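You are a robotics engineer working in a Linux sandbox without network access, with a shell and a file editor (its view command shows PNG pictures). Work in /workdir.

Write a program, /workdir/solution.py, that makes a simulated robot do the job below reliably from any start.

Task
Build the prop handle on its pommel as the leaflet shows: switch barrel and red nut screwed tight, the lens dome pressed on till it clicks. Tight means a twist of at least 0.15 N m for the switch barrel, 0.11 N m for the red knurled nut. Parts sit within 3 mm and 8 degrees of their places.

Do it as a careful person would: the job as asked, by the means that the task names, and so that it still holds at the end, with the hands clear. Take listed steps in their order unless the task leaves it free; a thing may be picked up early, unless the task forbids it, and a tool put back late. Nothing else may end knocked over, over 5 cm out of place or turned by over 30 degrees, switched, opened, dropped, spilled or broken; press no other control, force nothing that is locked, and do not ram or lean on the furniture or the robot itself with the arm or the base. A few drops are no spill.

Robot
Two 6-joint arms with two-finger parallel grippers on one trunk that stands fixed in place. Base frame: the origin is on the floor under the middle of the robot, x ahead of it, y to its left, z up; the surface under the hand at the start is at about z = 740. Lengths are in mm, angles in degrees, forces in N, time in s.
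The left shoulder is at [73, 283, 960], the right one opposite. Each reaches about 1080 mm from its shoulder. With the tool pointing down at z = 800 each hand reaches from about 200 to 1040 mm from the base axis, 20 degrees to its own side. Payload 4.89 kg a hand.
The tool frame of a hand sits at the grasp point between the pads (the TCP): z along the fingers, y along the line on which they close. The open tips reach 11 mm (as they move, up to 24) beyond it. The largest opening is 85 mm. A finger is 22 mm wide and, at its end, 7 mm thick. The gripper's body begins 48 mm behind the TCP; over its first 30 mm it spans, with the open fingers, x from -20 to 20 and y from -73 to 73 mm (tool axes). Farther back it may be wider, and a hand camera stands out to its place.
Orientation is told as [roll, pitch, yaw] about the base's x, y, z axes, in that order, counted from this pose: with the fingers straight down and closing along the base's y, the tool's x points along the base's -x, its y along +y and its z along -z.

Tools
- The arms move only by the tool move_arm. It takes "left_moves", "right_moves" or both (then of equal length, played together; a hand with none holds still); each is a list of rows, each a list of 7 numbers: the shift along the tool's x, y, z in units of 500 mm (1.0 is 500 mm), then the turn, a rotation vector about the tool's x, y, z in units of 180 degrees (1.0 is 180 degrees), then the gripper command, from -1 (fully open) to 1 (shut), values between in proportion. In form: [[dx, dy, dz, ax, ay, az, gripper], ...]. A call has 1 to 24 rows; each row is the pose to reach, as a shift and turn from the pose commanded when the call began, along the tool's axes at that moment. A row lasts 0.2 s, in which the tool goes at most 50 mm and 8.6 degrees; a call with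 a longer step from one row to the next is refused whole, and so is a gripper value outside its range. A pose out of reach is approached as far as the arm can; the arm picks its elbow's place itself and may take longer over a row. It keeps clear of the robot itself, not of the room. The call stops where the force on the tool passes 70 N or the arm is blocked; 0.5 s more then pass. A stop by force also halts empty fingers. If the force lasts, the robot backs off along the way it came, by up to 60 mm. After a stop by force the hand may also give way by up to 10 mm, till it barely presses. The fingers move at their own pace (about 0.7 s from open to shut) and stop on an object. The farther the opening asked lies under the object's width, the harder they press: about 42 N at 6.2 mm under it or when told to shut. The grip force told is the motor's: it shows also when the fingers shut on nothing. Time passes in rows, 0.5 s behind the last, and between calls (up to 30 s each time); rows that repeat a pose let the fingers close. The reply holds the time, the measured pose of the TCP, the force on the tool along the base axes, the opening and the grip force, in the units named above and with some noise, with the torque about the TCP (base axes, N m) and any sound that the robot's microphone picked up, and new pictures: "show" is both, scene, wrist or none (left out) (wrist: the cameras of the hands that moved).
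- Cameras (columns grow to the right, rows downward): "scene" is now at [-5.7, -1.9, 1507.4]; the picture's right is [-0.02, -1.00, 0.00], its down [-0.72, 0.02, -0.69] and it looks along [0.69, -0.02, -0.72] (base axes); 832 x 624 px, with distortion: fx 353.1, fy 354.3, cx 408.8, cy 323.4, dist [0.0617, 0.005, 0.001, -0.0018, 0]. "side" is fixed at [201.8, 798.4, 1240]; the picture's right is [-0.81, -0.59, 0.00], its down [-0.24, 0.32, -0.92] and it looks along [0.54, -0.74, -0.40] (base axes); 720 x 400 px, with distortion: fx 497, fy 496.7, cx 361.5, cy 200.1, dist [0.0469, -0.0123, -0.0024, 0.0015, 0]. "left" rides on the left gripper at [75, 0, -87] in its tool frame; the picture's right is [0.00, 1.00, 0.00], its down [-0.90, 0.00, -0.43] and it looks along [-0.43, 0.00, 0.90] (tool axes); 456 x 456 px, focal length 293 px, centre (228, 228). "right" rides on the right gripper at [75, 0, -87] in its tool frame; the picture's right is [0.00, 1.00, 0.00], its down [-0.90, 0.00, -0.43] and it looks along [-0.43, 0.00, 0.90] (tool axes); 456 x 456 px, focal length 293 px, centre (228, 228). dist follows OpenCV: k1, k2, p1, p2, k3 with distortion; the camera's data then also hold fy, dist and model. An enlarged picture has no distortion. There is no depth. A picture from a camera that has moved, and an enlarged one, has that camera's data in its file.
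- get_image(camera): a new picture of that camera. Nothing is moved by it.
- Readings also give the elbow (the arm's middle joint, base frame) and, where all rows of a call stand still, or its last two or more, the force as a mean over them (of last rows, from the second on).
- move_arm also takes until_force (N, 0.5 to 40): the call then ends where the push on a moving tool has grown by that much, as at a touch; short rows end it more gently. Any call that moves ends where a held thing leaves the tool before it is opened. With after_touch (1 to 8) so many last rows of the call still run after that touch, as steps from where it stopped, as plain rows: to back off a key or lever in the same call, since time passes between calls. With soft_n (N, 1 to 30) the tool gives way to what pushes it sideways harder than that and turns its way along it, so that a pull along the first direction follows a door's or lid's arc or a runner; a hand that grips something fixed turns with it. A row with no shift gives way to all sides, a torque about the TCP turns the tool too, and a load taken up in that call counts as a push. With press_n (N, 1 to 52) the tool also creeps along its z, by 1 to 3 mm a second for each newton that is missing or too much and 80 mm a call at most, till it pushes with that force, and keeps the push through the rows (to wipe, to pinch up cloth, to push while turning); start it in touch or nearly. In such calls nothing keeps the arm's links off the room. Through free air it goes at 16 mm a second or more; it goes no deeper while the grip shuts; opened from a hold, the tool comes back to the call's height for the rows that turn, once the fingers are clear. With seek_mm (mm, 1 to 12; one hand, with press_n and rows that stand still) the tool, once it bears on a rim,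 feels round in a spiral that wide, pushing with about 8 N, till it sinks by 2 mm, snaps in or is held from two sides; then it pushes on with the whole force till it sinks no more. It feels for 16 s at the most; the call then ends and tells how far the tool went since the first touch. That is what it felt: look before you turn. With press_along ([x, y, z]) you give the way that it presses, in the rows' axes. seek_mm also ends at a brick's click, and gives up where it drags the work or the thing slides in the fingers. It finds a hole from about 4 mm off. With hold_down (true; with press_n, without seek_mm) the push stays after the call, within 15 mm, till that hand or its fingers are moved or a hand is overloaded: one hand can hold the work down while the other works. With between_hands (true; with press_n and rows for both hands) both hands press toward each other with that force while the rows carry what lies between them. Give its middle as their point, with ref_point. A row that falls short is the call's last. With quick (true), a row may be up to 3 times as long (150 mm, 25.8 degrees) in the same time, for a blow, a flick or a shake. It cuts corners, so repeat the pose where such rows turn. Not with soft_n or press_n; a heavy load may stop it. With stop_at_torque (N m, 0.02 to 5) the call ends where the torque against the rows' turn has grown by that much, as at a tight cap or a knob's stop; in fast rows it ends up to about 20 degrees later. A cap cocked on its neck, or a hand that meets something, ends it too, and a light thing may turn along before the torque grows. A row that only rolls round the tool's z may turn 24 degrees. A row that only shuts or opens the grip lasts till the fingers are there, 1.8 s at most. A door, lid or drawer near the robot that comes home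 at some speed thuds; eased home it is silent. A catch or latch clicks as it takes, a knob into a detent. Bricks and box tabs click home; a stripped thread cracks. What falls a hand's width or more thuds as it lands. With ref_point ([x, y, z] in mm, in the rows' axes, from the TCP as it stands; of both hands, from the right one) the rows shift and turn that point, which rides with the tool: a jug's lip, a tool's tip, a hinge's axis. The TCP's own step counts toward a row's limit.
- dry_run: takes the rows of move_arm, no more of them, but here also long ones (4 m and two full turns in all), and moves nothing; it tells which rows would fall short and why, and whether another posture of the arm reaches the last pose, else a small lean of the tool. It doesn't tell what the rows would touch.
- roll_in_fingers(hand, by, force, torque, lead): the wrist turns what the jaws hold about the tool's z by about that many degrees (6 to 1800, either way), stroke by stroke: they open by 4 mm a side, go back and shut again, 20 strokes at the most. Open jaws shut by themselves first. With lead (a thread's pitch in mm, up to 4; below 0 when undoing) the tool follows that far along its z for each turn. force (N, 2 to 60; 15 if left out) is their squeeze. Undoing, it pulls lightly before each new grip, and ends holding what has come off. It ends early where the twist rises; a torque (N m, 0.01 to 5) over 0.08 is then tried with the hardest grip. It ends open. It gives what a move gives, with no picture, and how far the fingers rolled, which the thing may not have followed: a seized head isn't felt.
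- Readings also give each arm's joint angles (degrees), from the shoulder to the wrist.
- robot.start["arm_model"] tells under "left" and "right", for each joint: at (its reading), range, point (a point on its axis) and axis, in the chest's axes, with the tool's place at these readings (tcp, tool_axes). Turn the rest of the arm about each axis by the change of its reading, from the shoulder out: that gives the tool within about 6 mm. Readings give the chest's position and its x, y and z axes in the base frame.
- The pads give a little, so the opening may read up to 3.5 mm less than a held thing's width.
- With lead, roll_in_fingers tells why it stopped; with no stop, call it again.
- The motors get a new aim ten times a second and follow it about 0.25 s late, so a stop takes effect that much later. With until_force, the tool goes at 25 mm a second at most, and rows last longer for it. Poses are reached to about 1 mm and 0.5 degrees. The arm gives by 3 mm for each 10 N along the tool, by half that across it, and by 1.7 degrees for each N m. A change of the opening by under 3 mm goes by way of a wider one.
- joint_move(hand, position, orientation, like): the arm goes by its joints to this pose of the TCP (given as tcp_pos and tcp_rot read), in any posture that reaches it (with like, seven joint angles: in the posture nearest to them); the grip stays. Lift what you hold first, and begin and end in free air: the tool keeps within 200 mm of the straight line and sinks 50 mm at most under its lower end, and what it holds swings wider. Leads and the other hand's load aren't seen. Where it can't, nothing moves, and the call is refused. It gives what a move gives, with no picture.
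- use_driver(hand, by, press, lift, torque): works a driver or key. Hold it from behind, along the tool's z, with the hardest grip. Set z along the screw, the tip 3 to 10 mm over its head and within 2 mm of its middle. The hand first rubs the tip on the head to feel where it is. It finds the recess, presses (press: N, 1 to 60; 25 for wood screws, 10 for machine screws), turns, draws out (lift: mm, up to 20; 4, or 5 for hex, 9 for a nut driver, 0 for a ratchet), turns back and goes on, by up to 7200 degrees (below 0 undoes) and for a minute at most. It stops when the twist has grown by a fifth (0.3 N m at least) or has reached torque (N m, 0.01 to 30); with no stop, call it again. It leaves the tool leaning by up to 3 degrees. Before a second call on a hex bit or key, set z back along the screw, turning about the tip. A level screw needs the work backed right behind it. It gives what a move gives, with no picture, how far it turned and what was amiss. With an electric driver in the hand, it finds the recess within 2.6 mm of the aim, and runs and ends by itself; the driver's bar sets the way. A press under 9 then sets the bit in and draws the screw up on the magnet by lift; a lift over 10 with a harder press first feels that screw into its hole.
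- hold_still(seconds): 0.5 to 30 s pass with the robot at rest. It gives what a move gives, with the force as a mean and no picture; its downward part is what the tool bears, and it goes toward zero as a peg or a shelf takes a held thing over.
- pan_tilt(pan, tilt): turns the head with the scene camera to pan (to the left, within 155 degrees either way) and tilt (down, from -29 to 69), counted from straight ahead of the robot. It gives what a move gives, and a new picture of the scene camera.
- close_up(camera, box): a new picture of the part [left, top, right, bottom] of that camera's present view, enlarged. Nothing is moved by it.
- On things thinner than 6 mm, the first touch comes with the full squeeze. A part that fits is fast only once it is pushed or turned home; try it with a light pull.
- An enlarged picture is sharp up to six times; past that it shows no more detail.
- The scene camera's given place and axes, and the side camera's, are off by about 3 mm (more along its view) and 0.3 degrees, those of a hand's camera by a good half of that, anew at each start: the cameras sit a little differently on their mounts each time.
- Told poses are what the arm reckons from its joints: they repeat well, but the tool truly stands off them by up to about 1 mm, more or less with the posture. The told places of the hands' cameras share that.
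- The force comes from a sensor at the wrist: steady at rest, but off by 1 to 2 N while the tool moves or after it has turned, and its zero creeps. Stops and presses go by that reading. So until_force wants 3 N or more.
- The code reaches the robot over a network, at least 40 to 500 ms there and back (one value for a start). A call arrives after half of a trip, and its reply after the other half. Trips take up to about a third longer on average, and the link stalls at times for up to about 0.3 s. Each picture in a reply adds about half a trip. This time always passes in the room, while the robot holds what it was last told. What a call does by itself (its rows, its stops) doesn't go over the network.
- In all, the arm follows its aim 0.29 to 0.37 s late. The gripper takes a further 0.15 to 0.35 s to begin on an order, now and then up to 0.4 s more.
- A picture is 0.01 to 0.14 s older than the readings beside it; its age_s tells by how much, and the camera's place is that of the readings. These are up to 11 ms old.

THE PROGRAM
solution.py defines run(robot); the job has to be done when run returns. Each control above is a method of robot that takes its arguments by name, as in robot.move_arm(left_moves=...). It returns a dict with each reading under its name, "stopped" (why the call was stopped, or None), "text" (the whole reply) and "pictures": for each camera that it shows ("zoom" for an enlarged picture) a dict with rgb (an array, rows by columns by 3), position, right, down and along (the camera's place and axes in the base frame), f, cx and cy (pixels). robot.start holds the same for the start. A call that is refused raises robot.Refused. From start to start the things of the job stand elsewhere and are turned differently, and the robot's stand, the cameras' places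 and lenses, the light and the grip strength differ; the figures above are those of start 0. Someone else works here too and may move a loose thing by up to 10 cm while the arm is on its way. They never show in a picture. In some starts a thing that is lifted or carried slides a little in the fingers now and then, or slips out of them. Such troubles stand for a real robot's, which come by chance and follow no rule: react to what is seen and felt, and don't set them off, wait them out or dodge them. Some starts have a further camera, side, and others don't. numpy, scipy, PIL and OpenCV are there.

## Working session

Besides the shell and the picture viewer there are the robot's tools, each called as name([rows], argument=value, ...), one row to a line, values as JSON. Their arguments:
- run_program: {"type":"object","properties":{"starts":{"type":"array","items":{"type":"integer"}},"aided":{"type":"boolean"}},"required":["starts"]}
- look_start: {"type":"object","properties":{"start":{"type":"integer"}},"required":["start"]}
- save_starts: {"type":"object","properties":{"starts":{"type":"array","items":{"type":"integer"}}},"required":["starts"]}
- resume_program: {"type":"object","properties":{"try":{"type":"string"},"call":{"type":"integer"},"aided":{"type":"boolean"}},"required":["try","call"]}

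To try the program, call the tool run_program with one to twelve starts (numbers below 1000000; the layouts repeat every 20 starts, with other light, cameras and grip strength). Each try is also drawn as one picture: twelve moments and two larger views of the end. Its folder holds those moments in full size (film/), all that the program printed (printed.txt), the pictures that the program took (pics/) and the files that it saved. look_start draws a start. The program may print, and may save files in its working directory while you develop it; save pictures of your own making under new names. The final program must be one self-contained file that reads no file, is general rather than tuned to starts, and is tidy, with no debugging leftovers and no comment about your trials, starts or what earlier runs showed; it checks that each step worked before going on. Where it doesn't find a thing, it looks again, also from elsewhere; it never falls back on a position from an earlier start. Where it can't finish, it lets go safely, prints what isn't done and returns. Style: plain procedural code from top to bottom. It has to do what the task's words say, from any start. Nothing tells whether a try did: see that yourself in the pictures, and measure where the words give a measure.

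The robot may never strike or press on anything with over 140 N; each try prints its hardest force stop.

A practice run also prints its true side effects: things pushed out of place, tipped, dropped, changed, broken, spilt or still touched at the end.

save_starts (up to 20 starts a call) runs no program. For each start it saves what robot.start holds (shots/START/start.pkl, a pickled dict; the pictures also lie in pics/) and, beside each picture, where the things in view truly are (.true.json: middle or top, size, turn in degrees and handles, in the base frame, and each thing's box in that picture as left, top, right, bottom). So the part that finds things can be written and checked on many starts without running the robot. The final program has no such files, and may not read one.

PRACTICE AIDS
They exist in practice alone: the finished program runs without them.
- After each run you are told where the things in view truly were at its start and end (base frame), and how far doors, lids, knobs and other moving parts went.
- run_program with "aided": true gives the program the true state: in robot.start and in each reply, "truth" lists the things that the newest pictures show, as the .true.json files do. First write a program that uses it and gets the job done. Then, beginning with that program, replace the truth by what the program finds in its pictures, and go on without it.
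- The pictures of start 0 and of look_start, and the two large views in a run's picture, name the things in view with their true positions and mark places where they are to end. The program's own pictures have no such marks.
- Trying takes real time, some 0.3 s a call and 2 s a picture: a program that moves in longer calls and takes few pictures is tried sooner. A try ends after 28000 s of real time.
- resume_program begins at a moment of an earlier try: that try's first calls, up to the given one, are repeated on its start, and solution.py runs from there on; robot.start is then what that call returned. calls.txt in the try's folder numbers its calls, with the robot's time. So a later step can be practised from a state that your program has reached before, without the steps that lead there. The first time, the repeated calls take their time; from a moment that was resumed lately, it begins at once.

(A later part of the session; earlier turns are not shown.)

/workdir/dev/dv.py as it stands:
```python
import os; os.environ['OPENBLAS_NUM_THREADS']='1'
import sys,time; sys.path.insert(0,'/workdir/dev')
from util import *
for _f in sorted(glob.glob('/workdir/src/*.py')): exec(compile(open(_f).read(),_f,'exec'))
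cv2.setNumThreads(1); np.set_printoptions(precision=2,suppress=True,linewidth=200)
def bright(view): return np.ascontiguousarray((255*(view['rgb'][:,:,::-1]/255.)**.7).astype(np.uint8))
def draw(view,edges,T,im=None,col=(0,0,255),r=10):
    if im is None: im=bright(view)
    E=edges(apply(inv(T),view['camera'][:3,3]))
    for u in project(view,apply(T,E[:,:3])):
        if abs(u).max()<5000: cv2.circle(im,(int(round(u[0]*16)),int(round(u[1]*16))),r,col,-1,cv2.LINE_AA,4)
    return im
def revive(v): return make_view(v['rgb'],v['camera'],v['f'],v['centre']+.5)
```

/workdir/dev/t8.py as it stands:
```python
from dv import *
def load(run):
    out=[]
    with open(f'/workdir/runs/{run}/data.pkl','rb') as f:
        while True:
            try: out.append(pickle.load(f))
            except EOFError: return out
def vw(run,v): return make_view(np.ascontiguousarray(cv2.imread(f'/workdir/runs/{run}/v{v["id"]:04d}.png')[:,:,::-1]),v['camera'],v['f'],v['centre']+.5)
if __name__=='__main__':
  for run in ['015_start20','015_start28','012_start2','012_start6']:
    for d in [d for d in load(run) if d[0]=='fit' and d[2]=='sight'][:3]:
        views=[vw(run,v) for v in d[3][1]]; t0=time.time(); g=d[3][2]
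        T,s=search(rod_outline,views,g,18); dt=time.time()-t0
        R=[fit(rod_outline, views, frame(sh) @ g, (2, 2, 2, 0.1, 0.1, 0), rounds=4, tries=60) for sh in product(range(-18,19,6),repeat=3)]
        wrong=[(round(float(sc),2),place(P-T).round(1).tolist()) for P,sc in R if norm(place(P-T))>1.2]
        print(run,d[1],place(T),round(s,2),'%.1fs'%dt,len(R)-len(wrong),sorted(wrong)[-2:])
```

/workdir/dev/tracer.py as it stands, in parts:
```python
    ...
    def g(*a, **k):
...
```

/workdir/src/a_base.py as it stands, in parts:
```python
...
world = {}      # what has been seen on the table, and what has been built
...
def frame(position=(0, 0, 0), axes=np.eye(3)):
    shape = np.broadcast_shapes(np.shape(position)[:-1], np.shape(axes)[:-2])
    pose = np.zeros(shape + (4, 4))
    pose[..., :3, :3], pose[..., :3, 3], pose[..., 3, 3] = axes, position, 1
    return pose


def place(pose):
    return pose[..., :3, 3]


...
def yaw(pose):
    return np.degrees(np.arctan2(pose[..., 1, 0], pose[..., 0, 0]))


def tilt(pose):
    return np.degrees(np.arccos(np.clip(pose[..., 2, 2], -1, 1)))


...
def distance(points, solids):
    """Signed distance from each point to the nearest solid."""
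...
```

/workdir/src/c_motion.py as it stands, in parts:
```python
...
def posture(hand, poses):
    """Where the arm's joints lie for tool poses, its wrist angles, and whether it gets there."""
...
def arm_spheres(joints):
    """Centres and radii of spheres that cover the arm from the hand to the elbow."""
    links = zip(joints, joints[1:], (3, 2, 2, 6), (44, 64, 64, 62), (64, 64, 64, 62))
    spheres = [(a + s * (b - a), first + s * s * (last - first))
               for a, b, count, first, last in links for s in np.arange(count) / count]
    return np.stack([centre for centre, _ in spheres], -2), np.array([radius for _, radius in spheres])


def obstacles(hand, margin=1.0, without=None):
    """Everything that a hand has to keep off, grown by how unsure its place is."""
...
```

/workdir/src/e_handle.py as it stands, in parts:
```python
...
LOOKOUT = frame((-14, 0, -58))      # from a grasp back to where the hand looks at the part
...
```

```bash
cd /workdir && cat src/b_vision.py
```

```text
# ---------------------------------------------------------------- fitting outlines to pictures

def make_view(rgb, camera, f, centre):
    """A pinhole picture with its colour gradients, scaled by the picture's own grain."""
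    tone = cv2.GaussianBlur(np.sqrt(rgb.astype(np.float32) + 8), (0, 0), 0.9)
    tone = 1.5 * tone - 0.5 * tone.mean(2, keepdims=True)
    gx, gy = cv2.Sobel(tone, -1, 1, 0), cv2.Sobel(tone, -1, 0, 1)
    grain = np.median(norm(np.hypot(gx[::3, ::3], gy[::3, ::3]), axis=2)) + 0.05
    return dict(rgb=rgb, camera=camera, f=f, centre=np.subtract(centre, 0.5), gx=gx / grain, gy=gy / grain,
                grey=np.median(rgb[::4, ::4], (0, 1)) + 1)


def project(view, points):
    local = apply(inv(view["camera"]), points)
    return view["centre"] + view["f"] * local[..., :2] / np.maximum(local[..., 2:], 1)


def sample(image, pixels):
    pixels = np.asarray(pixels, np.float32)
    return cv2.remap(image, pixels[..., 0], pixels[..., 1], cv2.INTER_LINEAR, borderMode=cv2.BORDER_REPLICATE)


def sight_axes(view, point):
    """Axes with z along the line of sight to a point and x level."""
    along = unit(point - place(view["camera"]))
    across = unit(np.cross(along, Z + 1e-6 * X))
    return np.column_stack([across, np.cross(along, across), along])


def edge_table(view, points, directions, reach):
    """For each outline point and each shift across the outline: the nearest picture edge and its strength."""
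    pixels = project(view, points)
    tangent = unit(project(view, points + 0.1 * directions) - pixels)[:, None]
    normal = tangent[..., ::-1] * (1, -1)
    shifts = np.arange(-reach - 1, reach + 2.0)
    probe = pixels[:, None] + shifts[:, None] * normal
    gx, gy = (sum(sample(view[g], probe + k * tangent) for k in (-2, 0, 2)) / 3 for g in ("gx", "gy"))
    across, along = (norm(gx * d[..., :1] + gy * d[..., 1:], axis=2) for d in (normal, tangent))
    a, b, c = across[:, :-2], across[:, 1:-1], across[:, 2:]
    peak = (b > a) & (b >= c) & (b > 1.5) & (along[:, 1:-1] < 0.5 * b)
    offset = np.where(peak, shifts[1:-1] + 0.5 * (a - c) / np.minimum(a - 2 * b + c, -1e-6), 0)
    strength = np.where(peak, b * b / (b * b + 9), 0)
    index = np.arange(b.shape[1])
    before = np.maximum.accumulate(np.where(peak, index, -9999), 1)
    after = np.minimum.accumulate(np.where(peak, index, 9999)[:, ::-1], 1)[:, ::-1]
    nearest = np.clip(np.where(index - before < after - index, before, after), 0, index[-1])
    return normal[:, 0], np.take_along_axis(offset, nearest, 1), np.take_along_axis(strength, nearest, 1)


def match_edges(shifts, offset, strength, width):
    """How far each shifted outline point is from its nearest edge, and the weight of that match."""
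    rows, reach = np.arange(len(offset)), offset.shape[1] // 2
    columns = np.clip(np.rint(shifts).astype(int) + reach, 0, 2 * reach)
    miss = offset[rows, columns] - shifts
    return miss, strength[rows, columns] * np.exp(-0.5 * (miss / width) ** 2)


def fit(outline, views, guess, spread, axes=np.eye(3), rounds=3, tries=30):
    """The pose that lays an outline on the edges in the views, and the share of it that lies on edges.

    spread: how far the guess may be off, along and about the three axes.
    """
    basis = np.kron(np.eye(2), axes.T) * np.array(spread)[:, None]
    state, pose = np.zeros(6), guess
    for width in [*0.45 ** np.arange(rounds - 1), 0.1]:
        seen = []
        for view in views:
            edges = outline(apply(inv(pose), place(view["camera"])))
            points, directions = apply(pose, edges[:, :3]), edges[:, 3:] @ pose[:3, :3].T
            pixels = project(view, points)
            motion = basis[:, None, :3] + np.cross(np.radians(basis[:, None, 3:]), points - place(pose))
            flow = (project(view, points + 0.001 * motion) - pixels) * 1000
            inside = ((pixels > 2) & (pixels < np.subtract(view["rgb"].shape[1::-1], 3))).all(1)
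            if inside.sum() > max(5, 0.4 * len(inside)):
                seen.append((view, points[inside], directions[inside], flow[:, inside]))
        if not seen:
            return pose, 0.0
        size = width * np.sqrt(np.mean([(flow ** 2).sum(0).mean() for *_, flow in seen]))
        tables = []
        for view, points, directions, flow in seen:
            normal, *table = edge_table(view, points, directions, int(np.clip(3 * size + 4, 6, 110)))
            tables.append([normal, (flow * normal).sum(2).T, *table])
        normal, slope, offset, strength = map(np.concatenate, zip(*tables))
        squares = (slope[:, :, None] * slope[:, None]).reshape(-1, 36)
        steps = np.vstack([np.zeros(6), rng.normal(size=(tries - 1, 6)) * width])
        for k in range(14):
            blur = np.geomspace(1.5, max(1.5, 0.6 * size), tries)[:, None] ** max(0, 1 - k / 10)
            miss, weight = match_edges(steps @ slope.T, offset, strength, blur)
            pull = blur ** 2 * len(slope) / 100
            stiffness = (weight @ squares).reshape(-1, 6, 6) + pull[..., None] * np.eye(6)
            load = (weight * miss) @ slope - pull * (state + steps)
            steps += np.linalg.solve(stiffness, load[..., None])[..., 0]
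        weight = match_edges(steps @ slope.T, offset, strength, 1)[1]
        best = np.argmax(weight.mean(1) - 0.005 * ((state + steps) ** 2).sum(1))
        state = state + steps[best]
        change = state @ basis
        pose = frame(place(guess) + change[:3], turn(change[3:]) @ guess[:3, :3])
    return pose, np.sqrt(abs(det(normal.T * weight[best] @ normal)) / (det(normal.T @ normal) + 1))


def best_of(results):
    return max(results, key=lambda result: result[1])


def search(outline, views, guess, slack):
    """Fits an upright outline from guesses farther and farther out, until one fits well."""
    fit_from, results = partial(fit, outline, views, spread=(2, 2, 2, 0.1, 0.1, 0), rounds=4, tries=60), []
    for shift in sorted(product(range(-slack, slack + 1, 6), repeat=3), key=norm):
        results.append(fit_from(frame(shift) @ guess))
        if results[-1][1] > 0.5:
            break
    return best_of(results + [fit_from(best_of(results)[0])])


# ---------------------------------------------------------------- recognising parts

def colours(view, points):
    """The picture's colours at a table of points, over its own middle grey."""
    return (sample(view["rgb"], project(view, points)) + 4.0) / (view["grey"] + 4)


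def tint_match(view, kind, points):
    """How well the picture has a part's colour at these points, from 0 to 1."""
    colour = colours(view, points[None])[0]
    brightness = colour.mean(1)
    seen, wanted = colour / brightness[:, None] - 1, np.subtract(PARTS[kind]["tint"], 1)
    depth = np.clip(seen @ wanted / (wanted @ wanted + 1e-9), 0.65, 1.4)
    match = 1 / (1 + (norm(seen - depth[:, None] * wanted, axis=1) / (0.2 + 0.1 * norm(wanted) ** 2)) ** 4)
    darkest, brightest = {NECK: (0, 0.9), WHITE: (0.9, 99)}.get(kind, (0, 99))
    return np.mean(match * np.where((brightness > darkest) & (brightness < brightest), 1, 0.5))


def likely_kinds(view, point, kinds):
    """Those of the kinds whose colour shows round a point."""
    disc = point + np.vstack([arc(radius, 0, 2)[:, :3] for radius in (3, 6, 9)])
    return [kind for kind in dict.fromkeys(kinds) if kind == BARREL or tint_match(view, kind, disc) > 0.25]


def off_board(point):
    """How far outside the board's outline a point lies; below zero inside it."""
    x, y, _ = apply(inv(world["board"]), point)
    return max(BOARD_X[0] - x, x - BOARD_X[1], abs(y) - BOARD_Y)


def edge_maps(view, point, half):
    """Edge strength round a point for eight directions, at one pixel to the mm."""
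    scale = view["f"] / norm(point - place(view["camera"]))
    rows, columns = np.mgrid[-half:half + 1, -half:half + 1]
    plane = apply(frame(point, sight_axes(view, point)), np.dstack([columns, rows, 0 * rows]))
    patch = sample(cv2.GaussianBlur(view["rgb"], (0, 0), 0.3 * scale), project(view, plane))
    patch = make_view(patch, frame(), 1, (0, 0))
    channel = np.hypot(patch["gx"], patch["gy"]).argmax(2)[..., None]
    gx, gy = (np.take_along_axis(patch[g], channel, 2)[..., 0] for g in ("gx", "gy"))
    level = np.median(np.hypot(gx, gy)[half - 40:half + 40, half - 40:half + 40]) + 0.01
    thin = cv2.Canny(*(np.clip(g * 20 / level, -2e4, 2e4).astype(np.int16) for g in (gx, gy)), 20, 30, L2gradient=True)
    strength = thin * (1 - 1 / (1 + (gx ** 2 + gy ** 2) / (3 * level) ** 2))
    maps = [strength * np.maximum(0, -np.cos(2 * np.arctan2(gy, gx) - k * np.pi / 4)) ** 2 for k in range(8)]
    return np.array([cv2.blur(cv2.dilate(m, np.ones((3, 3))), (3, 3)) for m in maps]).astype(np.uint8)


def rough_poses(view, kind, near, slack):
    """Slides a part's outline, in every attitude, over the picture: the best upright pose and two others."""
    half = slack + (130 if kind == BARREL else 40)
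    windows = sliding_window_view(edge_maps(view, near, half), (2 * slack + 1,) * 2, (1, 2))[..., ::2, ::2]
    axes, depth = sight_axes(view, near), norm(near - place(view["camera"]))
    level = np.degrees(np.arccos(axes[2, 2]))
    spins = np.arange(0, 360, 4 if kind == BARREL else 15)
    found = []
    for lean in np.arange(level % 12, 180, 12):
        if lean < min(level, 84) and kind not in (BARREL, EMITTER, DOME):
            continue
        edges = part_outline(kind, about(X, -lean) @ (0, 0, -depth), 3)
        ends = [(edges[:, :3] + k * edges[:, 3:]) @ about(X, lean).T for k in (0, 0.1)]
        spot, ahead = (np.outer(np.exp(1j * np.radians(spins)), p @ (1, 1j, 0) / (1 + p[:, 2] / depth)) for p in ends)
        direction = np.rint(np.angle(ahead - spot) * 8 / np.pi).astype(int) % 8
        row, column = (np.clip(np.rint(v).astype(int) + half - slack, 0, 2 * (half - slack))
                       for v in (spot.imag, spot.real))
        for spin, votes in zip(spins, windows[direction, row, column].sum(1, np.uint16)):
            y, x = np.multiply(np.unravel_index(votes.argmax(), votes.shape), 2) - slack
            found.append((votes.max() / len(edges), lean, spin, x, y, 0))
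    found = np.array(found)
    poses = frame(near, axes) @ frame(found[:, 3:], about(Z, found[:, 2]) @ about(X, found[:, 1]))
    chosen = [poses[tilt(poses).argmin()]]
    found[(tilt(poses) > 112) & (kind == BARREL), 0] = 0
    for _ in range(2):
        found[poses[:, :3, 2] @ chosen[-1][:3, 2] > np.cos(np.radians(14)), 0] = 0
        chosen.append(poses[found[:, 0].argmax()])
    return chosen


def settled(view, kind, pose):
    """Slides a pose along the line of sight until the part rests on the holder, the board or the table."""
    points = apply(pose, hull(kind))
    lowest = points[:, 2].min()
    foot = points[points[:, 2] < lowest + 0.5].mean(0)
    ray = place(pose) - place(view["camera"])
    shifts = []
    for level in (HOLDER_TOP, BOARD_TOP, 0):
        shift = ray * (world["board"][2, 3] + level - lowest) / ray[2]
        on_holder, outside = norm((foot + shift - place(world["board"]))[:2]) < 45, off_board(foot + shift)
        if {HOLDER_TOP: on_holder, BOARD_TOP: outside < 3, 0: outside > 3}[level]:
            shifts.append(shift)
    shift = min(shifts, key=norm, default=np.zeros(3))
    return frame(shift) @ pose if norm(shift) < 0.06 * norm(ray) - 4 else pose


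def find_marker(view, kind, pose):
    """Turns a pose about its own axis until x points at the lug or the switch; also tells how well that shows."""
    found, score = find_switch(view, pose) if kind == BARREL else best_of(
        fit(partial(marker_outline, kind), [view], guess, (0.1, 0.1, 0.2, 0, 0, 7), pose[:3, :3], 2, 10)
        for guess in pose @ frame(axes=about(Z, np.arange(0, 360, 20))))
    return frame(place(pose), found[:3, :3]), score


def find_switch(view, pose):
    """The turn of the barrel at which its red button and the top of its brass plate lie on those colours."""
    guesses = pose @ frame(axes=about(Z, np.arange(0, 360, 2)))
    button = list(product([22], (-3, -1, 1, 3), (0, 2.5, 5)))
    plate = list(product((18.7, 20.3), np.linspace(-7.5, 7.5, 8), [15.6]))
    (r, g, b), (red, green, blue) = (colours(view, apply(guesses, points)).T for points in (button, plate))
    redness = np.clip(2 * r / np.maximum(g, b) - 2.8, 0, 1).mean(0)
    yellowness = np.clip(3 * np.minimum(red, green) / blue - 3.3, 0, 1).mean(0)
    facing = unit(apply(inv(guesses), [place(view["camera"])])[:, 0, :2] - (21, 0))[:, 0]
    score = gaussian_filter1d(np.sqrt(redness * (0.15 + 0.85 * yellowness)) * (facing > -0.25), 3, mode="wrap")
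    return guesses[score.argmax()], 0.7 * score.max()


def recognise(view, kind, near, slack):
    """The pose in which a part of this kind best explains the picture round a point, and how well it does."""
    outline, axes, results = partial(part_outline, kind), sight_axes(view, near), []
    for guess, freedom in zip(rough_poses(view, kind, near, slack), (0, 6, 6)):
        pose, score = fit(outline, [view], guess, (1.5, 1.5, 6, freedom, freedom, freedom), axes, tries=16)
        if tilt(pose) > 90 and kind not in (BARREL, EMITTER, DOME):
            pose = pose @ frame(axes=about(X, 180))
        pose = settled(view, kind, upright(pose) if tilt(pose) < 6 else pose)
        if kind == COLLAR and score > 0.3:
            pose, lug = find_marker(view, kind, pose)
            score = 0.65 * score + 0.35 * lug
        propped = kind == BARREL or -10 < off_board(place(pose)) < 28 or abs(tilt(pose) - 90) < 8
        score -= 0 if tilt(pose) < 6 else 0.04 if propped else 0.12
        side_on, face_on = norm(pose[:3, 2] @ axes[:, :2]), abs(pose[:3, 2] @ axes[:, 2])
        score *= min(1, 0.5 + 1.5 * side_on if kind == BARREL else 0.65 + PARTS[kind]["height"] / 70 + face_on)
        results.append((pose, score * min(1, 0.2 + 1.2 * tint_match(view, kind, apply(pose, 0.6 * hull(kind))))))
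    return best_of(results)


def running_median(image, axis, reach=36):
    index = np.arange(image.shape[axis])
    return np.median([image.take(index + k, axis, mode="clip") for k in range(-reach, reach + 1, 6)], 0)


def busy_spots(view):
    """Points just over the table where something stands out from the board and the table top."""
    board = world["board"]
    xs, ys = np.mgrid[TABLE_X[0] - 20:TABLE_X[1]:2, -TABLE_Y:TABLE_Y:2]
    grid = apply(board, np.dstack([xs, ys, 0 * xs + 16]))
    pixels = project(view, grid)
    tone = cv2.GaussianBlur(np.log(sample(view["rgb"], pixels) + np.float32(15)), (0, 0), 0.7)
    tone = 2.5 * tone - 1.5 * tone.mean(2, keepdims=True)
    contrast = np.min([norm(tone - running_median(tone, axis), axis=2) for axis in (0, 1)], 0)
    free = np.zeros(view["rgb"].shape[:2], np.uint8)
    free[8:-8, 8:-8] = 1
    known = [apply(world["leaflet"], leaflet_corners() * (1.1, 1.05, 1.05) - 12 * X)]
    for radius, top in ((48, HOLDER_TOP + 1), (20, stack_top() - board[2, 3]), (6, rod_tip()[2] - board[2, 3])):
        known.append(apply(board, np.vstack([arc(radius, height, 3)[:, :3] for height in (BOARD_TOP, top)])))
    for points in known:
        cv2.fillConvexPoly(free, cv2.convexHull(np.clip(project(view, points), -3e4, 3e4).astype(np.int32)), 0)
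    density = cv2.GaussianBlur(np.clip(contrast * 5 - 0.5, 0, 1) * sample(free, pixels), (0, 0), 6)
    peaks = (density == cv2.dilate(density, np.ones((11, 11)))) & (density > 0.12)
    return grid[peaks][np.argsort(-density[peaks])][:26]


def find_parts(view, kinds):
    """Looks for loose parts of these kinds. Each place and each part goes to its most convincing sighting."""
    fresh = []
    for spot in busy_spots(view):
        for kind in likely_kinds(view, spot, kinds):
            pose, score = recognise(view, kind, spot + 12 * Z * (kind == BARREL), 24 if kind == BARREL else 14)
            score -= 0.2 * sum(k == kind and norm(point - place(pose)) < 20 for k, point in world["absent"])
            if score > 0.3:
                fresh.append(dict(kind=kind, pose=pose, score=score))
    known, world["loose"] = world["loose"], []
    for sightings, wanted in ((fresh + known, still_loose()), (fresh, [kind for kind in kinds if kind != BARREL])):
        for part in sorted(sightings, key=lambda part: -part["score"]):
            across = sight_axes(view, place(part["pose"]))[:, :2]
            apart = all(norm(place(part["pose"] - taken["pose"]) @ across) > 18 for taken in world["loose"])
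            if apart and part["kind"] in wanted:
                wanted.remove(part["kind"])
                world["loose"].append(part)


def still_loose():
    return ORDER[len(world["built"]):]


def stack_top():
    return place(world["board"])[2] + POMMEL_TOP + sum(PARTS[kind]["height"] for kind, _ in world["built"])


def rod_tip():
    for kind, pose in world["built"]:
        if kind == BARREL:
            return place(pose) + BARREL_TIP * Z
    return place(world["board"]) + ROD_TIP * Z
```

```bash
cd /workdir && ls runs/018_start5 runs/018_start5/film; sed -n '/^7[0-9] /,$p' runs/018_start5/trace.txt | head -60; grep -n "leant" runs/*/trace.txt | head -20; cat dev/rep.sh; cat dev/make.py
```

```text
runs/018_start5:
calls.txt
data.pkl
film
film.png
pics
printed.txt
solution.py
trace.txt
v0008.png
v0010.png
v0012.png
v0017.png
v0020.png
v0037.png
v0040.png
v0045.png
v0056.png
v0058.png
v0063.png
v0073.png
v0075.png

runs/018_start5/film:
00_0s.png
01_11s.png
02_28s.png
03_40s.png
04_53s.png
05_63s.png
06_93s.png
07_107s.png
08_123s.png
09_138s.png
10_154s.png
11_172s.png
runs/018_start5/trace.txt:85:  76  164.5   >> the right forearm leant on something, up to 5 N
runs/018_start5/trace.txt:86:  77  165.8   >> the right forearm leant on something, up to 9 N
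for r in "$@"; do echo "== $r"; grep -E 'tighten|!!|>>|err \(|put_down|Error|reach_in|press_dome|press [0-9]+ 3|feel [1-9]' /workdir/runs/$r/trace.txt | cut -c1-${W:-210} | head -${N:-30}; grep -m1 ' grip [0-9]' /workdir/runs/$r/trace.txt; done
import sys,glob
s=''.join(open(f).read().rstrip()+'\n\n\n' for f in sorted(glob.glob('/workdir/src/*.py'))).rstrip()+'\n'
if sys.argv[1:]!=['final']:
    s+=f"\n_RESUME={('/workdir/runs/'+sys.argv[1]+'.pkl') if sys.argv[1:] else None!r}; _STEPS={sys.argv[2] if sys.argv[2:] else 16}\n"+open('/workdir/dev/tracer.py').read()
open('/workdir/solution.py','w').write(s)
compile(s,'s','exec')
```

```bash
cd /workdir && sed -n 70,100p runs/018_start5/trace.txt | cut -c1-260; cat dev/tracer.py; tail -8 runs/018_start5/calls.txt | cut -c1-300
```

```text
  63  140.2   fit (#63) (<482.3 -219.9 805.0 t0.2 y-73> 0.74) d [ 0.5   0.16 -0.45]
  63  140.2  held <-0.5 0.0 22.5 t0.1v y-90>
  63  140.2  clear_hands
  63  140.2   put_down right <482.4 -219.8 782.8 t0.0v y-163>
  65  144.7    feel 0 <482.0 -219.8 786.4 t0.1v y-163> err [-0.38  0.03 -0.41] F [ 0.2 -0.2 -0.1]
  67  147.6    feel 6.79 <482.1 -220.0 782.6 t0.2v y-163> err [-0.28 -0.17  6.79] F [-0.1 -0.2  0.5]
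  70  154.1  plan (right <710.2 -325.0 781.0 t39.3v y155> True) grip <4.0 -0.0 17.4 t12.0v y31> [  2.  37. -14.  21.] 0.1s
  73  159.1  recognise #73 lens dome -> (<727.8 -331.2 760.0 t0.0 y-113> 0.80)
  73  159.1  recognise #73 lens dome -> (<727.8 -331.2 760.0 t0.0 y-113> 0.80)
  73  159.1  recognise #73 green light ring -> (<734.3 -329.2 756.0 t0.0 y-113> 0.11)
  73  159.1  plan (right <727.8 -331.2 777.3 t0.0v y157> True) grip <-0.0 -0.0 17.3 t0.0v y-90> [-4.  0.  0. 19.] 0.1s
  75  161.3  recognise #75 lens dome -> (<727.9 -331.1 760.0 t0.0 y-116> 0.76)
  75  161.3  recognise #75 lens dome -> (<727.9 -331.1 760.0 t0.0 y-116> 0.76)
  75  161.3  recognise #75 green light ring -> (<732.4 -326.5 756.0 t0.0 y-116> 0.08)
  75  161.3  plan (right <727.9 -331.1 777.3 t0.0v y154> True) grip <-0.0 0.0 17.3 t0.0v y-90> [-4.  0.  0. 22.] 0.0s
  76  164.5   >> the right forearm leant on something, up to 5 N
  77  165.8   >> the right forearm leant on something, up to 9 N
  78  168.7  feel 0 <739.1 -342.5 774.3 t59.9v y134> err [ 0.45 -0.33 -0.24] F [-0.3 -1.  -0.4]
  79  170.4  grip 20.8 30.6 F [-0.2 -0.9 -0.7]
  80  171.7  Traceback (most recent call last):
  File "solution.py", line 1610, in run
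    _out('flip',_s(g@grip)); put_down(hand,g); survey()
                   ~^~~~~
ValueError: matmul: Input operand 0 does not have enough dimensions (has 0, gufunc core with signature (n?,k),(k,m?)->(n?,m?) requires 1)



import pickle as _pk, traceback as _tb, time as _time, sys as _sys
np.set_printoptions(precision=2, suppress=True, linewidth=220)
cv2.setNumThreads(1)
_T = dict(depth=0, n=0, t=0, pics=0)
def _out(*a):
    if 'f' not in _T: _T['f'] = open('trace.txt', 'w'); _T['p'] = open('data.pkl', 'wb')
    print(f"{_T['n']:4d} {_T['t']:6.1f}", ' ' * _T['depth'], *a, file=_T['f'], flush=True)
def _s(v):
    if isinstance(v, np.ndarray):
        if v.shape == (4, 4): return f"<{v[0,3]:.1f} {v[1,3]:.1f} {v[2,3]:.1f} t{min(tilt(v),180-tilt(v)):.1f}{'v' if tilt(v)>90 else ''} y{yaw(v):.0f}>"
        return str(v.round(2)) if v.size <= 3 else '..'
    if isinstance(v, dict): return f"#{v.get('id')}" if 'rgb' in v else _s([v.get(k) for k in ('kind', 'pose', 'score')])
    if isinstance(v, (list, tuple)): return '(' + ' '.join(_s(x) for x in v[:6]) + ')'
    if isinstance(v, (float, np.floating)): return f'{v:.2f}'
    if callable(v): return '.'
    return str(v)
def _slim(v):
    if isinstance(v, dict) and 'rgb' in v: return {k: v.get(k) for k in ('id', 'camera', 'f', 'centre')}
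    if isinstance(v, list): return [_slim(x) for x in v]
    return None if callable(v) else v
def _wrap(name, before=False, quiet=False):
    f = globals()[name]
    def g(*a, **k):
        if _T.get('quiet'): return f(*a, **k)
        if before: _out(name, *map(_s, a))
        _T['depth'] += 1; _T['quiet'] = quiet; t0 = _time.process_time()
        try: r = f(*a, **k)
        except Exception as e:
            if not hasattr(e, 'told'):
                e.told = 1; _out('!!', name, repr(e)[:300])
                if name == 'move': _out(_s(tool(a[0])), 'goal', _s(a[1]), reading(a[0], 'joint angles'))
            raise
        finally: _T['depth'] -= 1; _T['quiet'] = False
        if name in ('hand_view', 'scene_view'):
            r['id'] = _T['n']; cv2.imwrite(f"v{_T['n']:04d}.png", r['rgb'][:, :, ::-1]); _pk.dump(('view', _T['n'], _slim(r), dict(world)), _T['p']); _T['p'].flush()
            return r
        if name in ('fit', 'search', 'recognise', 'find_marker'): _pk.dump((name, _T['n'], _sys._getframe(1).f_code.co_name, [_slim(x) for x in a], k, r), _T['p']); _T['p'].flush()
        if name in ('fit', 'search'): _out(name, _s(a[1]), _s(r), 'd', _s(place(r[0] - a[2])))
        elif name == 'feel': _out('feel', _s(r), _s(tool(a[0])), 'err', _s(place(tool(a[0]) - a[1])), 'F', reading(a[0], 'contact_force'))
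        elif name == 'set_fingers':
            if reading(a[0], 'gripper_force') > 3: _out('grip', reading(a[0], 'finger_gap'), reading(a[0], 'gripper_force'), 'F', reading(a[0], 'contact_force'))
        elif name == 'find_parts': _out('parts', *[f"{p['kind'][:3]}{place(p['pose'])[:2].round().astype(int).tolist()}t{tilt(p['pose']):.0f}:{p['score']:.2f}" for p in world['loose']])
        elif name == 'plan_grasp' and r: _out('plan', _s(r), 'grip', _s(inv(r[1]) @ a[0]['pose']), posture(r[0], r[1])['angles'].round(), f'{_time.process_time()-t0:.1f}s')
        elif name == 'wind':
            if a[4] - a[3] > 8 and (k or len(a) > 6): _out('wind', r, _s(tool(a[0])), 'F', reading(a[0], 'contact_force'), reading(a[0], 'ft_torque')[2])
        elif name == 'move':
            e = norm(place(tool(a[0]) - a[1])), angle_between(tool(a[0]), a[1])
            if e[0] > 3.9 or e[1] > 1.5: _out('move err', _s(e), _s(tool(a[0])), 'goal', _s(a[1]))
        elif name == 'twist': _T.setdefault('tw', []).append(round(float(r), 2))
        elif name == 'tighten': _out('tighten', r, _T.pop('tw'))
        elif not before: _out(name, *map(_s, a[:2]), '->', _s(r))
        return r
    globals()[name] = g
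for _n in 'build survey pick put_down line_up thread_on look_in_hand inspect run_down reach_in press_dome clear_hands'.split(): _wrap(_n, True)
for _n in 'fit search recognise find_marker find_parts plan_grasp'.split(): _wrap(_n, quiet=True)
for _n in 'move hand_view scene_view feel set_fingers wind twist tighten'.split(): _wrap(_n)
class _Robot:
    def __init__(s, r): s._r = r; s.start = r.start; s.Refused = r.Refused
    def __getattr__(s, n):
        def f(**kw):
            try: r = getattr(s._r, n)(**kw)
            finally: _T['n'] += 1
            _T['t'] = r.get('t', _T['t'])
            if _T['t'] - _T.get('since', _T['t']) > 520: raise TimeoutError('step takes too long')
            if n == 'move_arm':
                extra = [l[:150] for l in r['text'].split('\n') if l.strip() and not l.startswith(('t:', 'left_', 'right_', 'chest', 'head', 'right joints', 'left joints')) and 'as much as was asked' not in l and 'torque grew' not in l]
                if extra: _out('>>', *extra)
                if 'press_n' in kw:
                    h = 'left' if 'left_moves' in kw else 'right'; _out('press', kw['press_n'], kw.get('seek_mm', ''), r[h + '_tcp_pos'], r[h + '_contact_force'])
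            return r
        return f
_build = build
def build(kind):
    if _T.get('done') != world['done']: _T['done'] = world['done']; _T['since'] = _T['t']
    _out('state'); _pk.dump(({k: v for k, v in rig.items() if k not in ('robot', 'reply')}, world), open(f"state{_T['n']}.pkl", 'wb'))
    return _build(kind)
_run = run
def run(robot):
    _out('start')
    try:
        if _RESUME:
            r, w = _pk.load(open(_RESUME, 'rb')); _T['n'] = int(_RESUME.split('state')[-1][:-4]); robot = _Robot(robot)
            r.setdefault('heard', ''); rig.update(r, robot=robot, reply=robot.hold_still(seconds=.5)); world.update(w)
            for _ in range(_STEPS):
                if world['done'] < 16: build(ORDER[world['done']]); world['done'] += 1
            clear_hands()
        else: _run(_Robot(robot))
    except Exception:
        _out(_tb.format_exc()); print('CRASH')
    _out('end')
73 159.1 s close_up
74 161.3 s move_arm
75 161.4 s close_up
76 164.5 s move_arm
77 165.8 s move_arm
78 168.7 s move_arm
79 170.4 s move_arm
80 171.7 s move_arm
```

View /workdir/runs/018_start5/film/11_172s.png

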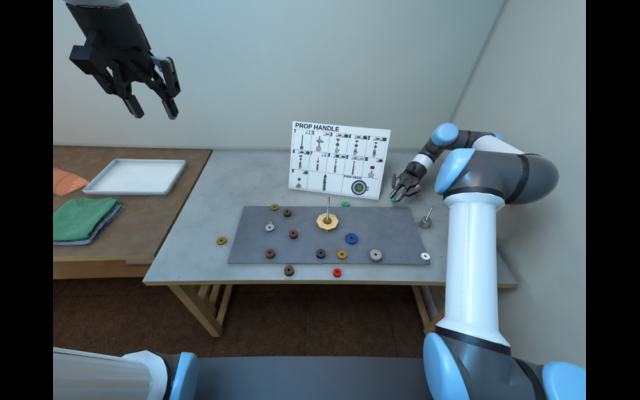

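```bash
cd /workdir && sed -n '/^def run(robot):/,$p' runs/018_start5/solution.py | tail -32; cat dev/t12.py; ls shots | head -30; ls shots/5 shots/5/pics 2>/dev/null
```

```text
            for _ in range(_STEPS):
                if world['done'] < 16: build(ORDER[world['done']]); world['done'] += 1
            clear_hands()
        else: _run(_Robot(robot))
    except Exception:
        _out(_tb.format_exc()); print('CRASH')
    _out('end')

    _out('end')

def run(robot):
  _out('start'); robot=_Robot(robot)
  try:
    rig.update(robot=robot, reply=robot.start, gap=dict.fromkeys(SIDE, OPEN), lens={}, held={}, heard='')
    world.update(built=[], loose=[], absent=[], done=0, setbacks=0)
    for hand in SIDE: calibrate(hand); move(hand, parking(hand))
    find_board(); survey()
    for kind in (EMITTER, DOME):
        part=locate(kind); hand,goal,_=approach(part)
        poses,cost=holds(kind); L=180-tilt(poses)
        use=(abs(L-60)<1)
        hand,goal=next(grasps(part,part['pose']@poses[use],cost[use],1))
        set_fingers(hand,width(kind)+SPARE_GAP); travel(hand,goal@LOOKOUT); take_hold(hand,goal,width(kind))
        grip=inv(tool(hand))@part['pose']; rig['held'][hand]=kind,grip,goal; forget(part); move(hand,raised(goal,45))
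        g=plan_release(hand,kind,grip,spare_places(kind)@frame(axes=about(X,180)))
        _out('flip',_s(g@grip)); put_down(hand,g); survey()
        for n in range(3):
            try:
                hand=fetch(kind); _out('held',_s(look_in_hand(hand))); clear_hands(); break
            except RuntimeError as e: clear_hands(); survey()
    survey()
  except Exception: _out(_tb.format_exc())
from t8 import *
from t7 import fake
for run,n in (('017_start3',42),('017_start5',40)):
    w=[d for d in load(run) if d[0]=='view' and d[1]==n][0][3]; world.clear(); world.update(w); rig.update(reply={},held={})
    for h in SIDE: fake(h,parking(h))
    part=sightings_of(EMITTER)[0]; poses,cost=holds(EMITTER); G=list(grasps(part,part['pose']@poses,cost,.3)); P=spare_places(EMITTER,part['pose'])
    print(len(G),place(P[0]),{(round(float(tilt(inv(g)@part['pose']))),np.sign(g[2,0])) for h,g in G})
    for k in ORDER[:13]: forget(sightings_of(k)[0]); enter_built(k)
    p=plan_grasp(part); print(p and (p[0],tilt(p[1]),p[2]))
0
1
10
11
12
13
14
15
16
17
18
19
2
3
4
5
6
7
8
9
shots/5:
pics
start.pkl

shots/5/pics:
000_left.json
000_left.png
000_left.true.json
000_right.json
000_right.png
000_right.true.json
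000_scene.json
000_scene.png
000_scene.true.json
000_side.json
000_side.png
000_side.true.json
```

```bash
cd /workdir/dev && cat t8.py && cat > t13.py <<'E'
from t8 import *
w=[d for d in load('018_start5') if d[0]=='view'][-1][3]; world.update(w)
print(place(world['board']), yaw(world['board']), place(world['leaflet']))
d=np.array([np.cos(np.radians(134)),np.sin(np.radians(134)),0])
z=d*np.sin(np.radians(60))-Z*.5; x=d*.5+Z*.866; g=frame((739.1,-342.5,774.3),np.column_stack([x,np.cross(z,x),z]))
for p in (g,g@frame(-40*Z),g@LOOKOUT):
    a=posture('right',p); print([j.round() for j in a['joints']],a['angles'].round())
    c,r=arm_spheres(a['joints']); print((distance(c,obstacles('right'))-r).round())
for p in w['loose']: print(p['kind'],place(p['pose']).round(),tilt(p['pose']).round())
E
python t13.py; python - <<'E'
import json,pickle
print(json.load(open('/workdir/shots/5/pics/000_scene.true.json')))
s=pickle.load(open('/workdir/shots/5/start.pkl','rb')); print(s['text'])
E
```

```text
from dv import *
def load(run):
    out=[]
    with open(f'/workdir/runs/{run}/data.pkl','rb') as f:
        while True:
            try: out.append(pickle.load(f))
            except EOFError: return out
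def vw(run,v): return make_view(np.ascontiguousarray(cv2.imread(f'/workdir/runs/{run}/v{v["id"]:04d}.png')[:,:,::-1]),v['camera'],v['f'],v['centre']+.5)
if __name__=='__main__':
  for run in ['015_start20','015_start28','012_start2','012_start6']:
    for d in [d for d in load(run) if d[0]=='fit' and d[2]=='sight'][:3]:
        views=[vw(run,v) for v in d[3][1]]; t0=time.time(); g=d[3][2]
        T,s=search(rod_outline,views,g,18); dt=time.time()-t0
        R=[fit(rod_outline, views, frame(sh) @ g, (2, 2, 2, 0.1, 0.1, 0), rounds=4, tries=60) for sh in product(range(-18,19,6),repeat=3)]
        wrong=[(round(float(sc),2),place(P-T).round(1).tolist()) for P,sc in R if norm(place(P-T))>1.2]
        print(run,d[1],place(T),round(s,2),'%.1fs'%dt,len(R)-len(wrong),sorted(wrong)[-2:])
[637.76 -52.09 740.5 ] -0.3316281884701068 [827.02 -83.37 740.5 ]
[array([ 820., -427.,  842.]), array([ 885., -493.,  895.]), array([ 830., -479.,  978.]), array([ 797., -609.,  978.]), array([ 442., -518., 1118.])] [-14. -56.  27.  17.]
[ 56.  72.  83.  90. 107. 108. 112.  49.  64.  79.  93. 108. 123.]
[array([ 844., -452.,  862.]), array([ 909., -518.,  915.]), array([ 855., -503.,  998.]), array([ 819., -632.,  998.]), array([ 451., -529., 1086.])] [-16. -56.  26.  16.]
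[ 76.  92. 103. 110. 127. 125.  89.  26.  43.  59.  76.  93. 110.]
[array([ 860., -468.,  859.]), array([ 924., -534.,  912.]), array([ 871., -519.,  995.]), array([ 834., -647.,  995.]), array([ 460., -538., 1042.])] [-16. -56.  25.  16.]
[ 73.  89. 100. 106. 130. 137.  73.  11.  29.  47.  65.  83. 101.]
red knurled nut [422. -79. 746.] 0.0
brass spacer [ 488. -100.  755.] 0.0
brass spacer [560. 356. 744.] 0.0
finned neck [491. -23. 758.] 0.0
brass spacer [726. 172. 755.] 0.0
belt collar [612. 178. 756.] 0.0
leather grip ring [689. 114. 760.] 0.0
leather grip ring [577.  81. 760.] 0.0
blue guard [ 561. -143.  755.] 0.0
leather grip ring [427.  88. 749.] 0.0
white ring [ 484. -398.  755.] 0.0
leather grip ring [490. 160. 760.] 0.0
lens dome [ 728. -331.  760.] 0.0
green light ring [ 751. -137.  751.] 21.0
switch barrel [ 638. -444.  760.] 0.0
flared emitter [ 669. -456.  761.] 90.0
flared emitter [ 483. -220.  760.] 0.0
{'time_s': 0.0, 'things': [{'name': 'belt collar', 'centre': [618.0, 178.0, 756.0], 'size': [49.0, 36.0, 10.0], 'yaw': 2.0, 'tilt': 0, 'foot_top_z': [751.0, 761.0], 'box': [300, 311, 316, 328]}, {'name': 'leather grip ring', 'centre': [689.0, 115.0, 760.0], 'size': [33.0, 33.0, 18.0], 'yaw': 14.0, 'tilt': 0, 'foot_top_z': [751.0, 769.0], 'box': [327, 288, 340, 302]}, {'name': 'brass spacer', 'centre': [726.0, 173.0, 755.0], 'size': [35.0, 35.0, 8.0], 'yaw': 79.0, 'tilt': 0, 'foot_top_z': [751.0, 759.0], 'box': [306, 283, 320, 294]}, {'name': 'leather grip ring', 'centre': [426.0, 87.0, 749.0], 'size': [33.0, 33.0, 18.0], 'yaw': 72.0, 'tilt': 0, 'foot_top_z': [740.0, 758.0], 'box': [336, 375, 352, 392]}, {'name': 'brass spacer', 'centre': [488.0, -101.0, 755.0], 'size': [35.0, 35.0, 8.0], 'yaw': -96.0, 'tilt': 0, 'foot_top_z': [751.0, 759.0], 'box': [417,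 346, 432, 359]}, {'name': 'leather grip ring', 'centre': [488.0, 159.0, 760.0], 'size': [33.0, 33.0, 18.0], 'yaw': -169.0, 'tilt': 0, 'foot_top_z': [751.0, 769.0], 'box': [304, 353, 320, 369]}, {'name': 'brass spacer', 'centre': [558.0, 356.0, 744.0], 'size': [35.0, 35.0, 8.0], 'yaw': -71.0, 'tilt': 0, 'foot_top_z': [740.0, 748.0], 'box': [223, 340, 240, 354]}, {'name': 'leather grip ring', 'centre': [576.0, 81.0, 760.0], 'size': [33.0, 33.0, 18.0], 'yaw': 132.0, 'tilt': 0, 'foot_top_z': [751.0, 769.0], 'box': [340, 321, 354, 335]}, {'name': 'blue guard', 'centre': [561.0, -143.0, 755.0], 'size': [50.0, 50.0, 8.0], 'yaw': -86.0, 'tilt': 0, 'foot_top_z': [751.0, 759.0], 'box': [427, 319, 447, 335]}, {'name': 'green light ring', 'centre': [753.0, -137.0, 750.0], 'size': [34.0, 34.0, 9.0], 'yaw': 3.0, 'tilt': 20, 'foot_top_z': [740.0, 761.0], 'box': [418, 271, 431, 278]}, {'name': 'finned neck', 'centre': [490.0, -24.0, 758.0], 'size': [34.0, 34.0, 14.0], 'yaw': 69.0, 'tilt': 0, 'foot_top_z': [751.0, 765.0], 'box': [384, 346, 399, 362]}, {'name': 'white ring', 'centre': [485.0, -399.0, 755.0], 'size': [29.0, 29.0, 8.0], 'yaw': -97.0, 'tilt': 0, 'foot_top_z': [751.0, 759.0], 'box': [540, 337, 554, 349]}, {'name': 'flared emitter', 'centre': [579.0, -424.0, 754.0], 'size': [42.0, 42.0, 18.0], 'yaw': -132.0, 'tilt': 29, 'foot_top_z': [732.0, 777.0], 'box': [538, 304, 553, 319]}, {'name': 'switch barrel', 'centre': [641.0, -447.0, 795.0], 'size': [36.0, 39.0, 111.0], 'yaw': 2.0, 'tilt': 0, 'foot_top_z': [740.0, 851.0], 'box': [536, 266, 558, 303]}, {'name': 'red knurled nut', 'centre': [421.0, -80.0, 746.0], 'size': [29.0, 29.0, 12.0], 'yaw': -143.0, 'tilt': 0, 'foot_top_z': [740.0, 752.0], 'box': [412, 373, 425, 386]}, {'name': 'green lens dome', 'centre': [728.0, -331.0, 759.0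], 'size': [21.0, 21.0, 17.0], 'yaw': 49.0, 'tilt': 0, 'foot_top_z': [751.0, 768.0], 'box': [491, 270, 499, 278]}]}
t: 0.0
left_tcp_pos: [625.7, 206.1, 1111.8]
left_tcp_rot: [0.0, 0.0, 0.0]
left_contact_force: [0.0, 0.0, 0.0]
left_ft_torque: [0.0, 0.0, 0.0]
left_finger_gap: 85.3
left_gripper_force: 0.0
left_joint angles: [7.9, 13.4, 0.0, 79.5, 92.9, 90.0, 7.9]
left_elbow: [156.0, 400.1, 1374.1]
right_tcp_pos: [641.8, -314.2, 1052.0]
right_tcp_rot: [0.0, 0.0, 0.0]
right_contact_force: [0.0, 0.0, 0.0]
right_ft_torque: [0.0, 0.0, 0.0]
right_finger_gap: 85.3
right_gripper_force: 0.0
right_joint angles: [-2.8, 12.6, 0.0, 89.3, 101.9, 90.0, -2.8]
right_elbow: [153.1, -417.8, 1375.0]
chest position: [-0.1, 0.2, 960.0]
chest axes: [[1.0, -0.0002, 0.0], [0.0002, 1.0, 0.0], [0.0, 0.0, 1.0]]
head pan, tilt: [-6.3, 51.7]
```

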